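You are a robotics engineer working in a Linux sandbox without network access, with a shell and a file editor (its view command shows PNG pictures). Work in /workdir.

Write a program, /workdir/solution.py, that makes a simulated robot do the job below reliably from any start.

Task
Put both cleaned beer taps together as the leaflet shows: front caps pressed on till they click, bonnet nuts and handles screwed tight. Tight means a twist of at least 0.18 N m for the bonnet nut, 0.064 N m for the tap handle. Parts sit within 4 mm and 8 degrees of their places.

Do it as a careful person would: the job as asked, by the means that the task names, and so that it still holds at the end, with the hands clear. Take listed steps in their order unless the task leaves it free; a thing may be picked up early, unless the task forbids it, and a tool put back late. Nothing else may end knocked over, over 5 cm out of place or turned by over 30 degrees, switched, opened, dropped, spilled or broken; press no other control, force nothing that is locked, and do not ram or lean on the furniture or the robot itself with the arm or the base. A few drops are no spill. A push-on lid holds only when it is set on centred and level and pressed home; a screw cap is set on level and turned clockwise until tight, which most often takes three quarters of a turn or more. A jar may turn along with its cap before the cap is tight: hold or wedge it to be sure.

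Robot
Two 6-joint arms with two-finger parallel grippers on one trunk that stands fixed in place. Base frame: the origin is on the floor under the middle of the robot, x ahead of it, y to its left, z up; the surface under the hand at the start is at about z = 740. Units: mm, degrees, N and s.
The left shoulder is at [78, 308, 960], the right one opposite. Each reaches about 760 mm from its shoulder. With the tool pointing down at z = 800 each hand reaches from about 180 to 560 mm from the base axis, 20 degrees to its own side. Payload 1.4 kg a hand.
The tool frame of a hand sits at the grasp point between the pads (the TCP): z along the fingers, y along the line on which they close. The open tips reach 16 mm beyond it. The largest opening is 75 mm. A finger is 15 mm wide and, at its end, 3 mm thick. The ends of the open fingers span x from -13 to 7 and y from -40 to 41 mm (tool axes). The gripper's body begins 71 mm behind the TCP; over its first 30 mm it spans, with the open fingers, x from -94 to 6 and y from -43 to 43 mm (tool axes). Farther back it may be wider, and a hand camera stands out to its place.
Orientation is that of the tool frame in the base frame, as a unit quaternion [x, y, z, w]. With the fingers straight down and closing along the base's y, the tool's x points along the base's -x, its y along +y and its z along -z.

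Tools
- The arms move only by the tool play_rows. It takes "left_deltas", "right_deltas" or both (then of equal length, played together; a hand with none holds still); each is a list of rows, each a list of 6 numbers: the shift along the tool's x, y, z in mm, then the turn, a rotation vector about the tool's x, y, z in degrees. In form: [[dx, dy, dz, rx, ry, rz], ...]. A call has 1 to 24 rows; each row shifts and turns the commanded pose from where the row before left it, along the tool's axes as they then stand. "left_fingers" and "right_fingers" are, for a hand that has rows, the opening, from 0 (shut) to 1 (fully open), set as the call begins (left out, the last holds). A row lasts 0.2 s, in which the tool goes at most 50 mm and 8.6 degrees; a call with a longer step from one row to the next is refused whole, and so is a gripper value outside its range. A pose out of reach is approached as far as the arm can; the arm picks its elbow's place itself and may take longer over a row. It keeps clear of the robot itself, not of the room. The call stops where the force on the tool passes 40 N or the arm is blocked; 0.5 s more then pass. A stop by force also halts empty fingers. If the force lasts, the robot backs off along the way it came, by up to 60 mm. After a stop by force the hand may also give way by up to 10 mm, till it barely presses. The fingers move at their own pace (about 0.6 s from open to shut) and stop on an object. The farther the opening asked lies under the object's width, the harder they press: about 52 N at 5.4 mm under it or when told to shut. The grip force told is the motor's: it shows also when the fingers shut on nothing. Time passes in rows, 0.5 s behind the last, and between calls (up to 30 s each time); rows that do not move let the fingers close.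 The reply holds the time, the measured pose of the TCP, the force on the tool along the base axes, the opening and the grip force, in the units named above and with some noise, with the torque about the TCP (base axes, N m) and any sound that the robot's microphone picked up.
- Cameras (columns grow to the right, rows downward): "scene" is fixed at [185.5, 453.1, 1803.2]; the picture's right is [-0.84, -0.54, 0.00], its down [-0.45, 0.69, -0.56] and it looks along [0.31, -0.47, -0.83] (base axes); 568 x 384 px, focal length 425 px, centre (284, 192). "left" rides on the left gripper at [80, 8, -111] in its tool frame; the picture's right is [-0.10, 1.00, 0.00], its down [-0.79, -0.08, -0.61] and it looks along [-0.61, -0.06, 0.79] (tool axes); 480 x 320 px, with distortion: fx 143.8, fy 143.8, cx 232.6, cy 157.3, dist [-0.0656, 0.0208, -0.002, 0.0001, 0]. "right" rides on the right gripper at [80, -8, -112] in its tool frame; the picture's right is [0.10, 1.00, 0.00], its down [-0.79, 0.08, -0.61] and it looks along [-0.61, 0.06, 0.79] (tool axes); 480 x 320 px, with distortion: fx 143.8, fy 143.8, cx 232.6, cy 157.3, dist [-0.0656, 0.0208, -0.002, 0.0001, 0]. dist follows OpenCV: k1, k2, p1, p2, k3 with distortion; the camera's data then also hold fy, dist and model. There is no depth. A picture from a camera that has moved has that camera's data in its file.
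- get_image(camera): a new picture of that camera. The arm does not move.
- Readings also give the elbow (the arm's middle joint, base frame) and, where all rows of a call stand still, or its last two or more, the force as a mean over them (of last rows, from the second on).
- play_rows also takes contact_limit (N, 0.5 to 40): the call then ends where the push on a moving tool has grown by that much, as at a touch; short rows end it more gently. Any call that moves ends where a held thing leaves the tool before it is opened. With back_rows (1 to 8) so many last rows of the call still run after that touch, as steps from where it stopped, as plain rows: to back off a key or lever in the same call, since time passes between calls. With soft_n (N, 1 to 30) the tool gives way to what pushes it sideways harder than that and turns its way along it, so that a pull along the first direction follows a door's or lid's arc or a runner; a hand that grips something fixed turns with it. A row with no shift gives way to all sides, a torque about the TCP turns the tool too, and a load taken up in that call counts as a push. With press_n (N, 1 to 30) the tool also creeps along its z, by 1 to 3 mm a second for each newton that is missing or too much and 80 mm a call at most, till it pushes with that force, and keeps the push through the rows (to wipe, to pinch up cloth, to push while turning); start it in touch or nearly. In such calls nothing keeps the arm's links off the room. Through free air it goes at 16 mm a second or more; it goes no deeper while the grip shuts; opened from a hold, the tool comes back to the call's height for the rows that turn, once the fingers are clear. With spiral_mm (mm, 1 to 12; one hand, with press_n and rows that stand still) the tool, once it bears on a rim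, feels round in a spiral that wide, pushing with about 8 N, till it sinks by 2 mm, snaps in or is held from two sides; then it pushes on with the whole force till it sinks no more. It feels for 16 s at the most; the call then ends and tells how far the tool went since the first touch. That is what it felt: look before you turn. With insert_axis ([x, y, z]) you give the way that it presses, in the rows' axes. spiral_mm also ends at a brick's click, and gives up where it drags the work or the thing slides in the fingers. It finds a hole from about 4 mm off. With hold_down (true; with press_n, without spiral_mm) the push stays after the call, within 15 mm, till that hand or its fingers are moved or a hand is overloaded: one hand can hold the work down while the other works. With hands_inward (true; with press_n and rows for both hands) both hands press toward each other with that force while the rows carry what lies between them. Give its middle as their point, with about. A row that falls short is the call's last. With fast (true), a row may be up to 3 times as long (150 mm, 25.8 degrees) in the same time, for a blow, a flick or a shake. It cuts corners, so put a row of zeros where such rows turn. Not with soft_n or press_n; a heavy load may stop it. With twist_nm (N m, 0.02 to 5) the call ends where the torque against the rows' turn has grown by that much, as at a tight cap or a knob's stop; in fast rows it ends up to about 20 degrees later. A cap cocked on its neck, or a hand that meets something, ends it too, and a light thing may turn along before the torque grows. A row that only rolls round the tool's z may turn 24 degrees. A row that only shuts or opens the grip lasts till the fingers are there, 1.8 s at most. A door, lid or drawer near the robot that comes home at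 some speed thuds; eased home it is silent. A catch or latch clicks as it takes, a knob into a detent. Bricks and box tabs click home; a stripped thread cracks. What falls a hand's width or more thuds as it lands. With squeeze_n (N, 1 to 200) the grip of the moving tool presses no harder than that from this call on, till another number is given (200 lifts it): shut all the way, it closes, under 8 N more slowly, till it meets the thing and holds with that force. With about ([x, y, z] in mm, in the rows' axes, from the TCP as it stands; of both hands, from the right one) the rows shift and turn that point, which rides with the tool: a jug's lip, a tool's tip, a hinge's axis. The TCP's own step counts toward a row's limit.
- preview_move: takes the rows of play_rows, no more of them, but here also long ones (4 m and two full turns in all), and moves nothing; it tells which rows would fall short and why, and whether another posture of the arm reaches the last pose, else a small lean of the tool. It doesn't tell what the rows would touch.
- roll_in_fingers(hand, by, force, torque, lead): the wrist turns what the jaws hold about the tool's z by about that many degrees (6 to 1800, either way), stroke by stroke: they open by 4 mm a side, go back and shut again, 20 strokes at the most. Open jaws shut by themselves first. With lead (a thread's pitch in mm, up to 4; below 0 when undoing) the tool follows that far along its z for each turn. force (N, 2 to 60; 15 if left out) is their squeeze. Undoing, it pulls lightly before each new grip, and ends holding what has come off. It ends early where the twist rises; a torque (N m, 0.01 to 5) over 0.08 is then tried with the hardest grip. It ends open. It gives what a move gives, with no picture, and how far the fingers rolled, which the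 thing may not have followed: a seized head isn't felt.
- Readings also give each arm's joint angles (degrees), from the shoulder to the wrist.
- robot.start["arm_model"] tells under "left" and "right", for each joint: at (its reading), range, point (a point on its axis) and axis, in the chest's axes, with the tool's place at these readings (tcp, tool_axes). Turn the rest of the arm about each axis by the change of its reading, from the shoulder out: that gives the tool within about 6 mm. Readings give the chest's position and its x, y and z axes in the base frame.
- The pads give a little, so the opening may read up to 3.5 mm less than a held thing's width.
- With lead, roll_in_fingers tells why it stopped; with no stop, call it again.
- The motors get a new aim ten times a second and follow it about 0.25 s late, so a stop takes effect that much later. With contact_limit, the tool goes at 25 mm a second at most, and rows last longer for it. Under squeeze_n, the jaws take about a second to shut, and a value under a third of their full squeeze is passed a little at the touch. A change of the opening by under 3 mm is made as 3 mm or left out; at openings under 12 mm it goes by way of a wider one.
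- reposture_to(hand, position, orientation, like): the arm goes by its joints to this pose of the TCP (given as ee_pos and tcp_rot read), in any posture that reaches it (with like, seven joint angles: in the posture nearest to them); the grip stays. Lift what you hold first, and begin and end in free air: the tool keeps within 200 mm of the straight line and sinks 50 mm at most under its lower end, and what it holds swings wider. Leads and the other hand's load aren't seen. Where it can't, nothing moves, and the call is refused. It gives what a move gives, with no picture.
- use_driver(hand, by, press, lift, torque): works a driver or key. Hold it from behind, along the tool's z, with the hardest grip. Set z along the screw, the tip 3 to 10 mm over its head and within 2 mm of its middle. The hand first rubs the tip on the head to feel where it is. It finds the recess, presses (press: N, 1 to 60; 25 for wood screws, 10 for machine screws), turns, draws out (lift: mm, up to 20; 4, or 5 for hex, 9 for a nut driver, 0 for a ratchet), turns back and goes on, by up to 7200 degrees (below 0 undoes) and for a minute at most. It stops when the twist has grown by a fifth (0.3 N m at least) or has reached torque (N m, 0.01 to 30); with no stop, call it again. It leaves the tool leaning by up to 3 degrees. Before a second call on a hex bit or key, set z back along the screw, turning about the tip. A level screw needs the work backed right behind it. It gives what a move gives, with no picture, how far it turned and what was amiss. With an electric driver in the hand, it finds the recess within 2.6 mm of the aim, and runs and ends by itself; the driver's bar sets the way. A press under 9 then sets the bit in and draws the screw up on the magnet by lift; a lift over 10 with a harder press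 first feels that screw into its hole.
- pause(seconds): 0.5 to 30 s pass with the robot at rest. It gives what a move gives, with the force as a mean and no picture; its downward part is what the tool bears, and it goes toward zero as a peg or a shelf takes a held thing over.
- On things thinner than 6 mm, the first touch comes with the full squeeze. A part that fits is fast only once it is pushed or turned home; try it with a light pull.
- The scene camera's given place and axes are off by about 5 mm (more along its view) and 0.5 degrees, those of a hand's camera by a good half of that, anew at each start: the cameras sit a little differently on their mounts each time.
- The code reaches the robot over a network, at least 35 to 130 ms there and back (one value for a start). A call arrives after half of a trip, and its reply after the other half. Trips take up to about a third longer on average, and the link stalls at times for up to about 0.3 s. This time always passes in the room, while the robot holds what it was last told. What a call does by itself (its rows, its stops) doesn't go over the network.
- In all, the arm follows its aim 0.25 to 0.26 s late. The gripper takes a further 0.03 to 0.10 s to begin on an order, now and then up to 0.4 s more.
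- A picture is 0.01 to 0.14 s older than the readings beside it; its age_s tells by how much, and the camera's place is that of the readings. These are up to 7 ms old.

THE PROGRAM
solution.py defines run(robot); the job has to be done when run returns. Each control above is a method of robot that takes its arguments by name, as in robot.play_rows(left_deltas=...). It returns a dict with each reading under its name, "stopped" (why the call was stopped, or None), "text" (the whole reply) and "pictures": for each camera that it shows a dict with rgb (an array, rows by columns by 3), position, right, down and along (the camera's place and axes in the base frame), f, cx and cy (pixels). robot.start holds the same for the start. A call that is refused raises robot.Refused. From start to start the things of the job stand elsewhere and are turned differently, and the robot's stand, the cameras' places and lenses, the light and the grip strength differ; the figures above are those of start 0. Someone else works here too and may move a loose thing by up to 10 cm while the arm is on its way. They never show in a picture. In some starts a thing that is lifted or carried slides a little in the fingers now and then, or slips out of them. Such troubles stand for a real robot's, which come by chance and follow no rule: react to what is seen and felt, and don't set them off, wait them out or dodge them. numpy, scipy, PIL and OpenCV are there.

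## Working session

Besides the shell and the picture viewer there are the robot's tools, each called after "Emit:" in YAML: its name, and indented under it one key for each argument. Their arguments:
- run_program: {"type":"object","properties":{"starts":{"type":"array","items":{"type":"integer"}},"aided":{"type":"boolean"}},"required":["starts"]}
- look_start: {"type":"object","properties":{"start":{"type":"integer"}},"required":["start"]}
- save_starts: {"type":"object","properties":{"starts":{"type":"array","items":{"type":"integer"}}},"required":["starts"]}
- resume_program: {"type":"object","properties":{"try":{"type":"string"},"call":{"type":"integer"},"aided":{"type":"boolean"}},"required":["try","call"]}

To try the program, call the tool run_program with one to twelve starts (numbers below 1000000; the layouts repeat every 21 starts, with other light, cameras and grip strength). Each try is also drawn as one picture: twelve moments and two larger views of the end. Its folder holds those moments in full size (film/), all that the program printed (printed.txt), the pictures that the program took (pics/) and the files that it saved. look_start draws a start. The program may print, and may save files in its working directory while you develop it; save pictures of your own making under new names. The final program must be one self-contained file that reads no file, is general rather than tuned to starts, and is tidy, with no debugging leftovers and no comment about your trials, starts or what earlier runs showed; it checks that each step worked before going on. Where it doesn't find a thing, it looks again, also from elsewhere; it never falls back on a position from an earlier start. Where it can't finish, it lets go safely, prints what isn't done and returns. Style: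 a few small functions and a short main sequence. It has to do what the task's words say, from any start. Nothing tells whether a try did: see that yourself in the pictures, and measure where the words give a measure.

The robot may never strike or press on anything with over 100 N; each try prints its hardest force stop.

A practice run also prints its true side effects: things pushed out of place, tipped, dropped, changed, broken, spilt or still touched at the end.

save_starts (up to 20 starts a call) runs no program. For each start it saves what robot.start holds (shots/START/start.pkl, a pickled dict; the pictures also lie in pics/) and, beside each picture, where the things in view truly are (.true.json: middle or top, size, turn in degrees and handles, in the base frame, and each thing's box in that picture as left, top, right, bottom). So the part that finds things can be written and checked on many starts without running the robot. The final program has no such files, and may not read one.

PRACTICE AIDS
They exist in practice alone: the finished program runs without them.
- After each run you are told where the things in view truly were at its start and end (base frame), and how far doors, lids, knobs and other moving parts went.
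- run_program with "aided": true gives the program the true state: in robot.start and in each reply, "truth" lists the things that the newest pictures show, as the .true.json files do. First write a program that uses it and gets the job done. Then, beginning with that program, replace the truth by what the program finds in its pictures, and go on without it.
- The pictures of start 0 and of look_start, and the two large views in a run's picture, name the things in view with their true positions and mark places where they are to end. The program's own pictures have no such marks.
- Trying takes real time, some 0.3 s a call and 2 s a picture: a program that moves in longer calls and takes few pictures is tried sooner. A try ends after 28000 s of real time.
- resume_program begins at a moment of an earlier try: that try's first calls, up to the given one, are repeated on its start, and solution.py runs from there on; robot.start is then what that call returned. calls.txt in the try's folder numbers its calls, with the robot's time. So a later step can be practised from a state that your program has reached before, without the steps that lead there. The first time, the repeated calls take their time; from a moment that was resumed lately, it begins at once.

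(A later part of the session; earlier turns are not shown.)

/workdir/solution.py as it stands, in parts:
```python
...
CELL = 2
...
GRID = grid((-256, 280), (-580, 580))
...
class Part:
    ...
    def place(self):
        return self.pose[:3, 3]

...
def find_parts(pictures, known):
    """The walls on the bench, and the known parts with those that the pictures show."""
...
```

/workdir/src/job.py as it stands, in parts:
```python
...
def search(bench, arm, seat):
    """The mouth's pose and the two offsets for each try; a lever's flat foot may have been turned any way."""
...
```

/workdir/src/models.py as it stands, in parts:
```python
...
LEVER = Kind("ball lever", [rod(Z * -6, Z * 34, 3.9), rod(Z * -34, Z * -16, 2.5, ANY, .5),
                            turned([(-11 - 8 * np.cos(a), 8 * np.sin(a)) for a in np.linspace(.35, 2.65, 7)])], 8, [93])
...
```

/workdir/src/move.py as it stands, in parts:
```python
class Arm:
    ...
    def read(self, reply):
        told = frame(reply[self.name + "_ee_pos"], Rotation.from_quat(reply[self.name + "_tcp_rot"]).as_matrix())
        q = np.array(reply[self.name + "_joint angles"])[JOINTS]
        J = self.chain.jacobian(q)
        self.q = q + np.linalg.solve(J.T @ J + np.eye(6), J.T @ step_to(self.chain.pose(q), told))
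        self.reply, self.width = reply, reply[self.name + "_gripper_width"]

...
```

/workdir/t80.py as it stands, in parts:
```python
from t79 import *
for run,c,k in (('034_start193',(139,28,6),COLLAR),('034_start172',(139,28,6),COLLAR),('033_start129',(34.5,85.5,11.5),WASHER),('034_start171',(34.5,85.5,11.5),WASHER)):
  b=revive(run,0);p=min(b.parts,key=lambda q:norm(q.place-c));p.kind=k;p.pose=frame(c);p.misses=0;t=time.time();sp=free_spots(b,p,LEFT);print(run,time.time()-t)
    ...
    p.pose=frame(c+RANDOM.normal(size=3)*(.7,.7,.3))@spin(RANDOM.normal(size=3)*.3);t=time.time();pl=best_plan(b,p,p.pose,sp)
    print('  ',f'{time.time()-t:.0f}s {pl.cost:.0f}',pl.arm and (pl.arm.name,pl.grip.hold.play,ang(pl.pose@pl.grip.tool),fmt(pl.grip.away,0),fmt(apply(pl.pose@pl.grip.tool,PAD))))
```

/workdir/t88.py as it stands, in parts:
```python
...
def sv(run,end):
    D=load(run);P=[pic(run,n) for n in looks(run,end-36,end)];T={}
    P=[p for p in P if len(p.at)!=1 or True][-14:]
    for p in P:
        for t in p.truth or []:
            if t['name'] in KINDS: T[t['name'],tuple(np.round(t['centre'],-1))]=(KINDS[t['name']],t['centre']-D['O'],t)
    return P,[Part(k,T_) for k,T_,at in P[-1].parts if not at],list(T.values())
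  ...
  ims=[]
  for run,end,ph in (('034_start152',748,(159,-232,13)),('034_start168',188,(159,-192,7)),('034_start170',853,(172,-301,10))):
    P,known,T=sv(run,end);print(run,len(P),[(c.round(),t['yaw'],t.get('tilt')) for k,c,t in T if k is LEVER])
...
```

View /workdir/pics/a.png

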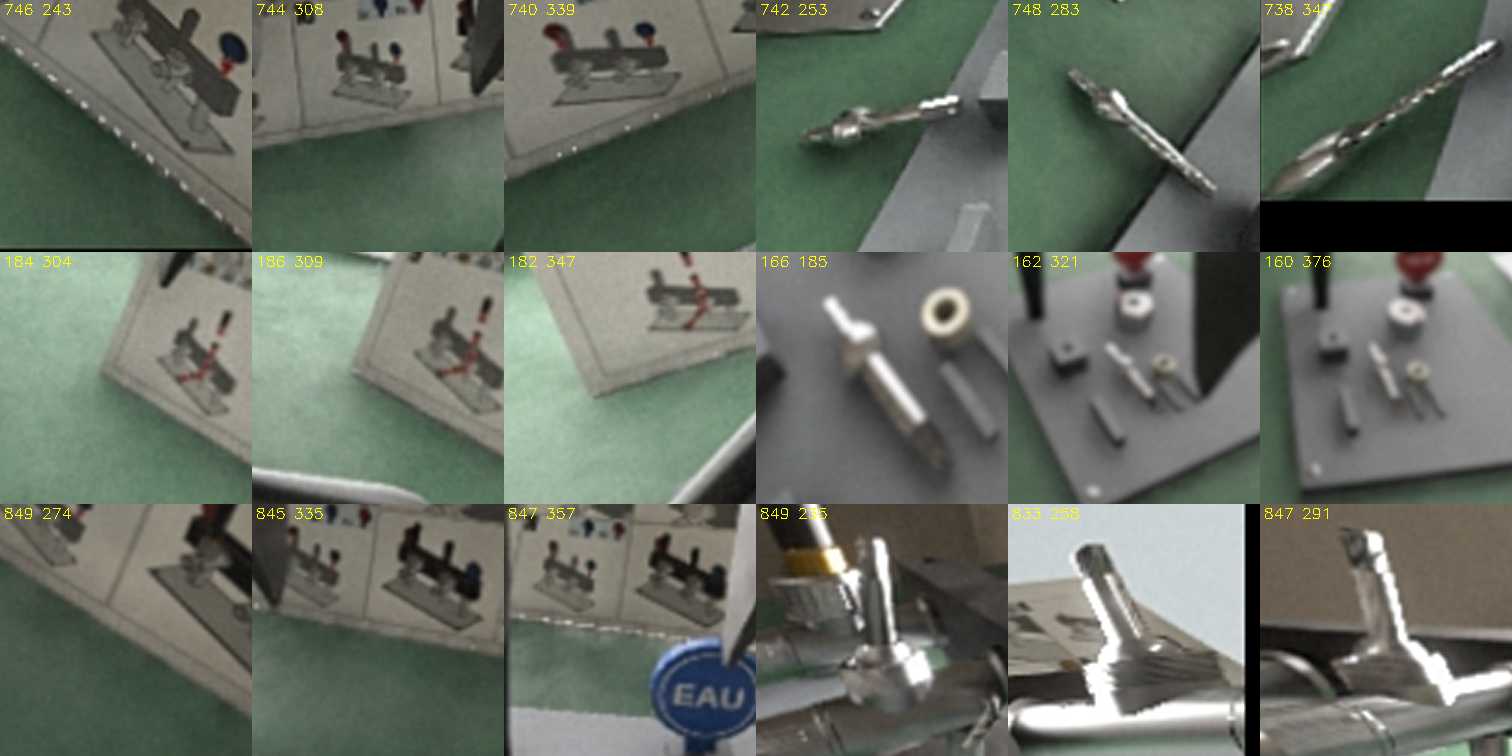

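```bash
cd /workdir && export OMP_NUM_THREADS=1 OPENBLAS_NUM_THREADS=1; cat > t89.py <<'E'
from t88 import *
import t88
_id=identify;C=[]
def identify(*a):
    p=_id(*a);C.append(p);return p
t88.identify=identify
for run,end in (('034_start152',748),('034_start168',188),('034_start170',766),('034_start159',803),('034_start164',1088),('034_start172',938)):
    P,known,T=sv(run,end);C.clear()
    for p in P: p.screens=p.screens[:2]+[(k.kind.shape,k.pose,0) for k in known]
    t=time.time();W,parts=find_parts(P,known)
    c=[c for k,c,t in T if k is LEVER and abs(c[2]-130)>3 and abs(c[2]-48)>2]
    cell=lambda p:W[tuple(np.int32((p-GRID[0,0])[:2]/CELL).clip(0,np.subtract(W.shape,1)))]
    print(run,f'{time.time()-t:.0f}s',c[0].round(),*[f'{p.place.round()}s{p.support:.2f}e{p.evidence:.1f}w{cell(p.place):.0f}' for p in sorted(C,key=lambda p:-p.evidence) if p.kind is LEVER and not p.in_holder][:5])
E
python3 t89.py
```

```text
034_start152 22s [ -67. -180.   10.] [ 160. -232.   13.]s0.47e4.2w10 [ 158. -130.   15.]s0.50e4.0w12 [ -64. -179.    8.]s0.41e3.3w234 [ -62. -177.    3.]s0.41e3.0w232 [ 165. -394.    9.]s0.43e2.4w8
034_start168 25s [-98. 325.  17.] [ 159. -192.    7.]s0.53e4.8w4 [ 142. -296.    7.]s0.49e4.6w3 [ 127. -332.   17.]s0.47e3.6w14 [-96. 325.  17.]s0.41e2.9w400 [-97. 325.  17.]s0.40e2.9w400
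034_start170 15s [ -69. -188.   11.] [ -69. -188.   12.]s0.47e4.0w263 [ 117. -442.    3.]s0.32e1.2w40 [   2. -495.   10.]s0.27e0.6w154 [ 103. -435.    9.]s0.27e0.6w55 [ -15. -480.   10.]s0.24e0.3w167
034_start159 14s [-58. -94.   7.] [-58. -95.   7.]s0.52e4.7w210 [  84. -103.    7.]s0.48e2.6w64 [-234. -135.   10.]s0.23e0.1w384 [-66. 364.  46.]s0.16e-0.8w304 [ -72. -247.   48.]s0.13e-1.4w235
034_start164 15s [ -61. -124.    7.] [ -60. -125.    7.]s0.44e3.3w252 [-110. -428.    8.]s0.30e1.0w217 [-113. -430.    9.]s0.28e0.7w220 [-118.  -78.    5.]s0.24e0.3w322 [  56. -364.    4.]s0.25e0.2w69
034_start172 17s [ -67. -185.   11.] [ -65. -185.   10.]s0.50e4.1w304 [  -8. -343.   21.]s0.31e1.2w240 [ -67. -237.   47.]s0.22e-0.0w304 [-65. 366.  47.]s0.11e-1.8w400 [  53. -348.    7.]s-0.11e-2.4w177
```

```bash
cd /workdir && cat > t90.py <<'E'
import glob,re,collections,sys
D=collections.defaultdict(list)
for f in sorted(sum([glob.glob(f'runs/{a}_*/dev.txt') for a in sys.argv[1:]],[])):
    cur=None;steps=[]
    for l in open(f):
        m=re.search(r'^(\d+) \d+s #(\d+) (\w+) (.*)',l)
        if m: steps.append([m.group(3)+' '+' '.join(m.group(4).split()[1:]),int(m.group(1)),0,0,0,0])
        elif steps:
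            steps[-1][2]+='  aim' in l; steps[-1][3]+='TROUBLE' in l; steps[-1][4]+='DROP' in l or 'left the tool' in l; steps[-1][5]=int(l.split()[0]) if l[0].isdigit() else steps[-1][5]
    for k,a,n,t,d,b in steps:
        if not d: D[k].append((n,t,b-a))
for k,v in D.items(): print(k,len(v),'tries',dict(sorted(collections.Counter(x[0] for x in v).items())),'troubles',sum(x[1] for x in v),'calls',sum(x[2] for x in v)//len(v))
E
python3 t90.py 030 034; sed -n '/DROP right ball/,/#14/p' runs/034_start172/dev.txt | grep "aim\|in \[" | cut -c1-140
```

```text
put_on piston 40 tries {0: 1, 1: 16, 2: 12, 3: 2, 4: 3, 5: 2, 8: 2, 12: 1, 22: 1} troubles 15 calls 73
g piston 46 tries {0: 46} troubles 9 calls 14
put_on front cap 46 tries {1: 27, 2: 15, 5: 1, 8: 3} troubles 23 calls 71
put_on ball lever 38 tries {0: 1, 1: 37} troubles 7 calls 33
put_on ball washer 39 tries {0: 2, 1: 35, 7: 1, 8: 1} troubles 18 calls 49
put_on bonnet nut 36 tries {1: 30, 2: 3, 5: 1, 7: 1, 8: 1} troubles 2 calls 54
screw bonnet nut 37 tries {0: 37} troubles 0 calls 121
put_on brass collar 36 tries {0: 2, 1: 32, 2: 2} troubles 16 calls 43
put_on tap handle 34 tries {1: 32, 2: 2} troubles 2 calls 43
screw tap handle 35 tries {0: 35} troubles 0 calls 153
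put_on badge 18 tries {1: 18} troubles 0 calls 33
put_on beer badge 2 tries {1: 2} troubles 0 calls 28
997 1692s   aim [-1.5 0.3 -0.4 0.1 0.2 0.5] 0.62 [-1.4 -57.7 142.1] T[-1 -58 141]y11t6 y0p79r-0
1013 1718s   aim [-0.6 0.8 0.2 0.6 0.3 -0.2] 0.65 [-0.4 -57.6 142.7] T[-1 -59 142]y11t4 y-1p79r-0
1021 1737s   aim [-0.8 0.0 1.0 0.2 0.1 0.4] 0.60 [-0.7 -58.1 143.5] T[-2 -58 143]y-3t3 y-15p79r-0
1048 1778s   aim [-0.3 -1.1 -0.8 -0.1 -0.2 -0.6] 0.68 [-0.4 -59.0 141.7] T[-1 -59 141]y27t4 y14p79r1
1083 1830s   aim [-1.2 -2.2 -0.6 1.0 1.5 -0.3] 0.56 [-0.3 -60.8 141.9] T[-1 -58 142]y-17t2 y-30p77r1
1094 1853s   aim [-0.8 -0.0 -0.8 0.9 0.5 -0.1] 0.64 [-0.5 -58.6 141.7] T[-1 -59 141]y43t3 y30p79r0
1129 1903s   aim [1.8 0.4 1.4 -0.3 -0.4 0.1] 0.57 [1.6 -57.4 143.9] T[0 -59 143]y58t1 y45p79r1
1140 1925s   aim [0.5 0.5 1.5 0.1 -0.2 0.1] 0.66 [0.4 -57.6 144.0] T[-1 -60 144]y73t0 y60p80r0
1151 1946s   aim [0.2 -0.3 -0.9 -0.6 -0.1 -0.5] 0.68 [0.2 -58.0 141.6] T[-1 -60 141]y89t1 y74p79r0
1153 1957s   in [-0.3 1.1 -0.0]
```

```bash
cd /workdir && cat > t91.py <<'E'
import glob,re,collections,sys
for f in sorted(sum([glob.glob(f'runs/{a}_*/dev.txt') for a in sys.argv[3:]],[])):
    T=re.split(r'\n(?=\d+ \d+s #)',open(f).read())
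    for t in T:
        if re.search(sys.argv[1],t.split('\n')[0]) and t.count('  aim')>=int(sys.argv[2]) and 'DROP' not in t:
            print(f[5:17]);print('\n'.join(l[:135] for l in t.split('\n') if '   ! ' not in l and 'survey' not in l and 'inspect' not in l)[:2300])
E
python3 t91.py 'washer|nut' 4 030 034
```

```text
030_start111
211 341s #4 put_on left ball washer
218 354s   plan 5.3 left w16 y10p42r0
232 371s   grasp 14.4 [-37.5 422.4 10.1]
235 374s   picked [-37.9 422.3 5.9] T[-35 421 37]y-21t0 Gerr [-0.5 0.0 -0.7 -0.5 0.5 0.1]
243 390s   put down y-41p41r-0 [-160 0 6] [0.0 0.0 1.0]
250 401s   plan 5.3 left w16 y-40p45r0
262 415s   grasp 14.4 [-158.0 -1.9 11.8]
265 418s   picked [-156.8 -2.9 6.4] T[-157 -4 39]y-71t1 Gerr [-1.2 0.0 1.7 0.3 -0.6 -0.0]
267 422s    OFF [2.7 -0.6 -3.5] tilt -1 0.61
270 424s    OFF [2.7 -0.7 -2.8] tilt -0 0.61
275 430s    OFF [2.1 -0.5 -2.6] tilt -1 0.54
275 430s   aim [-0.5 0.2 -1.4 0.2 -0.0 -0.2] 0.54 [-2.9 59.8 172.1] T[-6 61 172]y-61t7 y-30p52r0
277 438s    out from [6.8 56.6 168.7]
280 442s    OFF [2.5 -0.1 -2.8] tilt -0 0.61
283 444s    OFF [2.6 -0.4 -3.4] tilt -1 0.62
288 449s    OFF [2.3 -0.7 -2.3] tilt 0 0.61
288 449s   aim [-0.2 -0.4 1.0 0.1 0.1 -0.0] 0.61 [-3.9 60.0 174.4] T[-7 61 174]y-61t8 y-30p52r0
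290 458s    out from [4.9 56.5 168.9]
293 461s    OFF [2.8 -0.8 -3.2] tilt -0 0.61
296 464s    OFF [2.2 -0.3 -2.9] tilt -1 0.62
298 466s    OFF [2.3 0.1 -2.9] tilt -1 0.60
300 467s   aim [-0.3 -0.1 0.6 -0.2 0.3 -0.2] 0.62 [-1.4 58.9 174.1] T[-4 60 174]y-61t7 y-30p52r-0
302 476s    out from [6.5 55.7 169.0]
305 479s    OFF [2.0 -0.4 -2.5] tilt -0 0.61
308 481s    OFF [2.5 -1.0 -3.6] tilt -1 0.61
315 489s    OFF [2.3 -0.6 -2.9] tilt -1 0.54
317 490s    OFF [2.8 -0.4 -3.3] tilt -1 0.49
317 490s   aim [-0.2 -0.3 -1.2 -0.1 0.4 0.1] 0.49 [-2.1 60.2 172.2] T[-6 62 172]y-61t7 y-30p52r-0
319 499s    out from [6.0 55.3 168.8]
322 503s    OFF [2.6 -0.8 -2.7] tilt -0 0.61
325 505s    OFF [2.2 -0.4 -3.0] tilt -1 0.62
328 508s    OFF [2.0 -1.0 -3.4] tilt -1 0.54
330 509s   aim [-0.4 0.1 0.6 0.4 0.1 0.2] 0.59 [-3.2 58.9 174.1] T[-6 60 174]y-61t7 y-29p52r1
332 518s    out from [5.9 56.1 168.7]
335 522s    OFF [2.4 -0.7 -2.3] tilt -0 0.61
338 524s    OFF [2.3 -0.6 -3.3] tilt -0 0.62
343 529s    OFF [2.9 0.0 -2.7] tilt -1 0.59
345 530s    OFF [2.7 -0.5 -2.5] tilt -1 0.59
345 530s   aim [-0.6 -0.5 1.1 -0.1 0.3 0.1] 0.59 [-5.6 60.7 174.6] T[-9 62 174]y-61t7 y-30p52r-0
347 539s    out from [5.6 56.3 169.2]
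350 543s    OFF [2.3 -0.2 -3.7] tilt -0 0.62
353 545s    OFF [2.3 -0.4 -3.5] tilt -1 0.62
356 548s    OFF [1.8 0.0 -2.9] tilt 0 0.62
358 549s    OFF [1.8 -0.2 -2.8]
030_start111
1326 2055s #15 put_on right bonnet nut
1333 2068s   plan 3.8 right w32.5 y-10p46r-0
1342 2079s   grasp 31.4 [-86.2 -354.8 24.0]
1344 2082s   picked [-85.8 -355.1 22.1] T[-82 -355 51]y-119t0 Gerr [-0.4 -0.0 0.3 0.1 -0.6 0.0]
1347 2087s    OFF [-1.9 -0.3 2.9] tilt 0 0.61
1350 2090s    OFF [-1.8 -0.3 4.0] tilt 0 0.60
1356 2095s    OFF [-1.8 -0.3 3.2] tilt 0 0.62
1356 2095s   aim [-0.4 0.5 -0.9 0.5 0.7 0.2] 0.62 [-3.2 -59.6 177.5] T[0 -58 177]y-76t8 y31p52r1
1359 2108s    out from [9.8 -55.0 157.5]
1362 2112s    OFF [-1.7 0.4 3.8] tilt -0 0.60
1365 2114s    OFF [-1.6 -0.0 3.4] tilt -1 0.60
1370 2119s    OFF [-1.9 -0.2 3.3] tilt -1 0.60
1370 2119s   aim [-0.2 0.0 1.1 -0.1 0.5 0.1] 0.60 [-4.4 -60.7 179.5] T[-1 -59 179]y-76t7 y30p53r0
1373 2131s    out from [8.6 -53.8 158.3]
1376 2135s    OFF [-1.8 0.6 2.9] tilt 0 0.60
1379 2138s    OFF [-1.5 -0.0 3.8] tilt 0 0.59
1385 2144s    OFF [-1.7 0.3 3.8] tilt 1 0.62
1391 2151s    OFF [-1.7 -0.5 3.9] tilt 1 0.58
1391 2151s   aim [-0.1 -0.4 -1.4 -0.2 -0.2 -0.3] 0.58 [-1.8 -59.6 177.0] T[2 -58 176]y-75t9 y30p53r-0
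1395 2164s    out from [9.5 -54.6 157.5]
1398 2168s    OFF [-1.6 -0.2 3.5] tilt 0 0.60
1401 2170s    OFF [-1.8 -0.3 3.9] tilt 1 0.59
1407 2176s    OFF [-1.8 -0.4 3.6] tilt 0 0.59
1407 2176s   aim [-0.1 -0.6 0.4 -0.4 0.1 -0.1] 0.59 [-3.6 -59.6 178.8] T[0 -58 178]y-75t8 y30p52r-0
1410 2188s    out from [-0.7 -59.9 137.7]
1413 2193s    OFF [-1.4 -0.2 3.5] tilt 1 0.60
1416 2195s    OFF [-2.2 -0.2 3.5] tilt 0 0.61
1420 2199s    OFF [-1.5 -0.5 3.2] tilt 0 0.59
1422 2200s    OFF [-1.8 0.2 3.7] tilt 0 0.60
1423 2201s   aim [0.1 -1.4 0.4 -0.4 0.2 -0.5] 0.60 [-2.4 -62.2 178.8] T[0 -59 178]y-75t8 y30p52r0
1426 2213s    out from [9.2 -54.6 157.6]
1429 2217s    OFF [-1.9 -0.7 3.8] tilt 0 0.61
1432 2220s    OFF [-2.1 -0.0 3.7] tilt 0 0.61
1441 2229s    OFF [-1.8 -0.3 3.5] tilt 0 0.61
1441 2229s   aim [0.0 -0.2 0.3 -0.0 0.2 -0.0] 0.61 [-5.5 -61.7 178.7] T[-2 -60 178]y-75t8 y30p52r0
1444 2242s    out from [8.4 -52.7 157.9]
1448 2246s    OFF [-1.5 -0.0 4.0] tilt 0 0.61
1451 2249s    OFF [-1.7 0.2 3.0] tilt 0 0.62
1457 2255s    OFF [-1.5 -0.1 3.0] tilt 1 0.62
1464 2262s    OFF [-1.8 0.1 3.4] tilt 1 0.61
1464 2262s   aim [-0.0 -0.6 -0.7 -0.6 0.8 0.2] 0.61 [-0.3 -59.0 177.7] T[3 -57 177]y-75t8 y30p52r-0
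1468 2275s   NOT IN [9.2 3.8 24.0]
030_start117
307 507s #5 put_on left bonnet nut
316 527s   plan 3.8 left w32.5 y-9p41r1
329 543s   grasp 31.9 [-53.6 274.8 24.8]
331 545s   picked [-53.3 274.3 22.2] T[-52 274 50]y-76t0 Gerr [-0.1 0.0 0.4 0.3 -0.4 0.1]
341 557s   aim [-0.3 -0.1 -0.5 0.4 0.8 -0.4] 0.50 [-2.7 60.4 177.9] T[-2 59 177]y-106t6 y-40p47r0
344 570s    out from [11.0 52.1 156.8]
354 581s   aim [0.3 0.5 0.4 0.8 0.6 -0.1] 0.49 [-3.4 61.9 178.9] T[-2 60 178]y-106t5 y-40p47r0
357 593s    out from [10.6 51.9 156.7]
367 604s   aim [-0.2 -0.2 0.2 -0.3 1.1 -0.1] 0.48 [-1.4 59.5 178.7] T[-1 58 178]y-106t5 y-41p47r-1
370 617s    out from [11.8 52.2 156.7]
381 629s   aim [-0.2 0.6 -0.8 0.1 0.4 0.2] 0.45 [-2.1 62.0 177.6] T[-1 61 177]y-106t5 y-40p48r-0
384 642s    out from [11.4 51.7 157.2]
397 655s   aim [0.4 -0.1 0.7 -0.4 0.3 0.3] 0.45 [-2.7 59.8 179.1] T[-2 58 178]y-106t6 y-40p48r-1
400 668s   in [-1.2 0.9 0.8]
404 672s   check T[0 58 133]y-106t0 0.47 [-0.6 -0.0 0.6]
030_start123
766 1261s #14 put_on right ball washer
775 1282s   plan 5.0 right w16 y59p45r-1
790 1309s   grasp 14.5 [-190.9 68.7 12.1]
793 1312s   picked [-190.8 68.7 5.2] T[-192 68 37]y176t0 Gerr [-0.3 -0.1 0.1 0.1 0.2 -0.1]
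795 1316s    OFF [3.2 -0.3 -3.8] tilt -0 0.74
798 1319s    OFF [2.8 -0.3 -4.3] tilt 0 0.74
800 1321s    OFF [2.9 -0.6 -4.2] tilt 0 0.72
800 1321s   aim [0.5 -0.3 0.3 0.0 0.1 -0.1] 0.72 [-1.9 -60.0 173.7] T[-6 -63 174]y146t8 y30p53r0
802 1330s    out from [5.4 -54.4 169.1]
805 1333s    OFF [3.4 -1.0 -4.1] tilt -0 0.75
808 1336s    OFF [3.7 -0.8 -4.0] tilt 0 0.74
811 1340s    OFF [2.6 -0.8 -3.5] tilt 0 0.75
811 1340s   aim [0.1 0.3 -0.5 -0.0 0.3 -0.2] 0.75 [-3.6 -60.2 173.0] T[-7 -63 173]y145t8 y30p53r0
813 1348s    out from [5.5 -54.0 169.1]
816 1352s    OFF [3.2 -1.0 -3.9] tilt -1 0.74
819 1355s    OFF [2.9 -0.6 -4.6] tilt 0 0.74
827 1364s    OFF [3.3 -0.7 -3.6] tilt -0 0.77
829 1365s    OFF [3.6 -0.1 -3.8] tilt -1 0.77
829 1365s   aim [-0.5 -0.4 -0.9 -0.2 0.4 -0.4] 0.77 [-1.6 -59.3 172.5] T[-6 -62 172]y144t7 y30p53r0
831 1374s    out from [6.9 -53.5 168.8]
834 1378s    OFF [2.9 -1.1 -4.0] tilt -0 0.73
837 1381s    OFF [3.0 -0.9 -4.1] tilt 0 0.74
842 1386s    OFF [3.4 -0.4 -3.9] tilt -0 0.71
842 1386s   aim [0.1 0.8 -0.0 0.3 -0.1 0.3] 0.71 [-2.8 -58.1 173.4] T[-7 -61 173]y145t8 y30p53r0
844 1396s    out from [5.2 -53.1 168.8]
847 1399s    OFF [3.7 -1.1 -4.0] tilt -0 0.73
850 1402s    OFF [3.0 -0.7 -3.5] tilt -1 0.74
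853 1405s    OFF [3.6 -0.2 -3.7] tilt -1 0.75
853 1405s   aim [-0.9 0.3 -0.8 0.2 0.7 0.0] 0.75 [-2.7 -60.3 172.6] T[-7 -63 172]y144t7 y30p53r1
855 1414s    out from [5.6 -55.5 169.2]
858 1417s    OFF [3.6 -0.7 -4.0] tilt -0 0.76
861 1420s    OFF [3.5 -0.1 -3.9] tilt -0 0.74
867 1427s    OFF [3.6 -1.1 -3.8] tilt 0 0.75
867 1427s   aim [-0.1 -0.3 1.1 0.0 0.2 -0.2] 0.75 [-5.0 -61.5 174.6] T[-9 -65 174]y144t8 y30p53r0
869 1436s    out from [6.0 -54.1 169.2]
872 1440s    OFF [2.8 -0.3 -4.6] tilt -0 0.77
875 1443s    OFF [3.3 -0.6 -4.2] tilt 0 0.75
877 1445s    OFF [3.4 -1.2 -4.0] tilt 0 0.73
877 1445s   aim [-0.3 -0.2 0.8 -0.1 0.2 -0.0] 0.73 [-0.1 -58.4 174.3] T[-4 -62 174]y144t8 y30p53r0
879 1454s   NOT IN [5.4 4.9 37.7]
879 1454s    out from [5.9 -53.1 168.7]
882 1462s    OFF [3.5 0.0 -3.8] tilt -1 0.64
884 1465s    OFF [4.0 0.3 -3.0] tilt -0
034_start157
996 1672s #15 put_on right bonnet nut
1003 1686s   plan 3.8 right w32.5 y-0p41r-0
1015 1701s   grasp 31.4 [-78.5 -312.6 24.2]
1018 1704s   picked [-78.1 -312.1 21.9] T[-77 -312 50]y-80t0 Gerr [-0.1 0.0 0.2 -0.0 0.4 0.0]
1030 1718s   aim [0.1 -0.7 0.3 -0.2 -0.0 0.3] 0.53 [-2.9 -60.6 178.7] T[-2 -61 178]y-48t6 y30p48r-0
1033 1733s    out from [12.6 -53.9 157.1]
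1044 1745s   aim [0.1 -0.8 -0.1 -0.1 0.1 -0.2] 0.54 [-4.2 -61.6 178.3] T[-4 -62 178]y-49t6 y30p48r0
1047 1759s    out from [12.1 -52.9 156.9]
1062 1776s   aim [-0.5 0.5 0.5 0.1 0.7 0.1] 0.58 [-2.1 -58.8 178.9] T[-2 -59 178]y-48t6 y30p48r0
1065 1792s    out from [12.9 -53.9 157.0]
1076 1803s   aim [-0.7 0.7 1.0 0.4 0.6 0.0] 0.50 [-4.1 -58.5 179.4] T[-3 -59 179]y-48t6 y30p48r0
1079 1818s    out from [4.5 -57.2 137.4]
1094 1835s   aim [-0.6 -0.3 -0.8 -0.1 0.5 -0.2] 0.46 [-3.0 -61.2 177.6] T[-2 -62 177]y-48t6 y30p48r-0
1097 1850s    out from [11.8 -53.2 157.1]
1108 1862s   aim [-0.1 -0.5 -0.2 -0.3 0.1 0.1] 0.56 [-5.7 -62.0 178.2] T[-5 -62 177]y-48t6 y30p48r-0
1111 1877s    out from [11.8 -53.0 157.2]
1120 1887s   aim [0.4 -0.1 -0.3 -0.1 0.1 0.0] 0.51 [0.0 -58.6 178.1] T[0 -59 177]y-48t6 y30p48r-0
1123 1902s   in [-0.5 0.3 0.3]
1127 1906s   check T[0 -58 133]y-47t0 0.53 [-0.7 0.4 -0.0]
```

```bash
cd /workdir && python3 t90.py 034; python3 t91.py 'piston' 3 034 | grep -v OFF | cut -c1-120 | head -60
```

```text
put_on piston 16 tries {1: 11, 2: 3, 4: 1, 12: 1} troubles 1 calls 54
g piston 23 tries {0: 23} troubles 6 calls 15
put_on front cap 23 tries {1: 13, 2: 6, 5: 1, 8: 3} troubles 22 calls 82
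put_on ball lever 15 tries {0: 1, 1: 14} troubles 7 calls 32
put_on ball washer 16 tries {0: 1, 1: 15} troubles 7 calls 36
put_on bonnet nut 15 tries {1: 14, 7: 1} troubles 1 calls 53
screw bonnet nut 15 tries {0: 15} troubles 0 calls 119
put_on brass collar 15 tries {0: 1, 1: 13, 2: 1} troubles 7 calls 40
put_on tap handle 14 tries {1: 13, 2: 1} troubles 1 calls 38
screw tap handle 14 tries {0: 14} troubles 0 calls 151
put_on beer badge 2 tries {1: 2} troubles 0 calls 28
034_start161
41 85s #0 put_on left piston
41 85s   plan 5.1 left w11 y-20p37r-13
54 104s   grasp 10.0 [-141.1 361.7 28.6]
56 106s   picked [-130.8 360.5 28.1] T[-128 362 58]y-88t12 Gerr [0.4 0.0 0.6 -0.0 -0.7 -0.0]
65 117s   aim [-1.3 -0.7 -0.8 -0.3 0.6 -0.4] 0.37 [-59.5 57.4 99.1] T[-61 57 99]y-90t10 y-1p44r-0
67 128s    out from [-53.3 59.5 98.1]
100 167s   aim [-1.1 0.2 -1.9 0.3 0.3 -0.2] 0.37 [-59.2 58.3 99.4] T[-60 58 99]y-90t10 y0p44r0
103 178s    out from [-53.0 58.4 98.7]
112 188s   aim [-0.4 0.6 0.5 -0.6 0.3 -0.1] 0.40 [-58.6 58.6 98.8] T[-59 58 98]y-90t10 y-1p44r-1
114 199s    out from [-53.2 59.3 97.9]
124 210s   aim [-0.8 0.2 -0.7 0.1 0.4 0.2] 0.41 [-58.9 57.1 99.1] T[-60 57 99]y-90t10 y0p44r0
127 224s   in [-0.1 1.2 -0.3]
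034_start164
34 52s #0 put_on left piston
34 52s   plan 5.1 left w11 y1p43r-3
46 84s   grasp 9.9 [-140.5 360.1 27.0]
49 86s   picked [-129.8 360.5 27.9] T[-127 359 59]y-88t2 Gerr [-1.1 0.0 -0.2 0.0 -0.8 0.0]
59 99s   aim [0.1 -0.4 -0.1 0.2 -0.0 -0.3] 0.29 [-58.0 57.7 99.6] T[-60 56 99]y-90t10 y0p54r0
62 112s    out from [-50.2 59.7 98.9]
77 129s   aim [-1.7 0.0 -0.4 -0.1 0.3 -0.0] 0.27 [-59.8 58.0 100.9] T[-62 57 100]y-89t9 y0p54r-0
80 143s    out from [-50.7 59.3 98.7]
91 154s   aim [-0.7 0.3 -0.5 -0.1 0.6 -0.5] 0.31 [-58.9 58.5 98.0] T[-61 58 98]y-90t9 y-1p54r-0
94 168s    out from [-50.7 59.6 98.5]
103 177s   aim [1.0 -0.2 -0.4 0.5 -0.2 0.2] 0.33 [-57.1 56.8 99.2] T[-59 56 98]y-89t10 y1p55r0
106 191s    out from [-50.3 59.4 98.8]
114 199s   aim [-1.3 -0.4 -0.1 -0.5 0.3 0.1] 0.27 [-59.5 58.5 99.7] T[-62 57 99]y-89t9 y-0p54r-1
117 213s    out from [-51.0 59.6 98.4]
149 249s   aim [-2.4 -0.2 -0.5 -0.4 1.0 -0.8] 0.31 [-60.6 58.1 102.6] T[-63 57 102]y-90t9 y-1p53r-1
153 263s    out from [-50.9 60.0 98.4]
163 274s   aim [-0.8 0.0 -0.1 -0.9 0.5 0.3] 0.33 [-59.0 57.8 96.8] T[-61 56 96]y-89t9 y-0p54r-1
166 288s   NOT IN [-19.7 1.4 -1.8]
166 288s    out from [-50.7 59.4 98.7]
175 306s   put down y-45p44r-0 [-205 120 6] [-0.7 0.7 0.0]
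175 306s TROUBLE the piston does not go on 0.50 [0.0 -0.0 0.1]
185 325s   plan 6.5 left w11 y-43p43r1
197 347s   grasp 9.9 [-210.3 127.7 10.8]
199 349s   picked [-202.5 120.0 5.3] T[-203 120 36]y-135t2 Gerr [-0.3 0.0 0.9 0.0 -0.9 -0.0]
212 364s   aim [-1.2 -0.6 -0.7 0.4 0.2 0.1] 0.22 [-59.3 57.4 99.1] T[-61 57 99]y-90t8 y0p54r0
215 377s    out from [-50.9 58.8 98.8]
230 394s   aim [-0.9 0.5 -0.9 0.1 0.4 -0.1] 0.23 [-59.0 58.5 100.4] T[-61 58 100]y-90t8 y0p54r0
232 405s    out from [-52.0 59.1 98.5]
242 415s   aim [-1.3 0.2 -0.1 0.0 -0.1 -0.2] 0.30 [-59.4 58.2 98.1] T[-61 57 98]y-90t9 y-0p54r-0
245 429s    out from [-51.1 60.1 98.9]
255 440s   aim [-1.4 0.6 -0.6 0.3 0.1 -0.3] 0.22 [-59.5 57.7 99.1] T[-61 57 99]y-90t9 y-0p54r0
257 451s    out from [-52.3 58.9 98.7]
268 462s   aim [-0.9 -0.2 -0.0 0.2 0.0 -0.6] 0.16 [-59.0 59.0 99.6] T[-61 58 99]y-90t9 y-0p54r0
271 475s   in [-2.1 0.7 -0.3]
```

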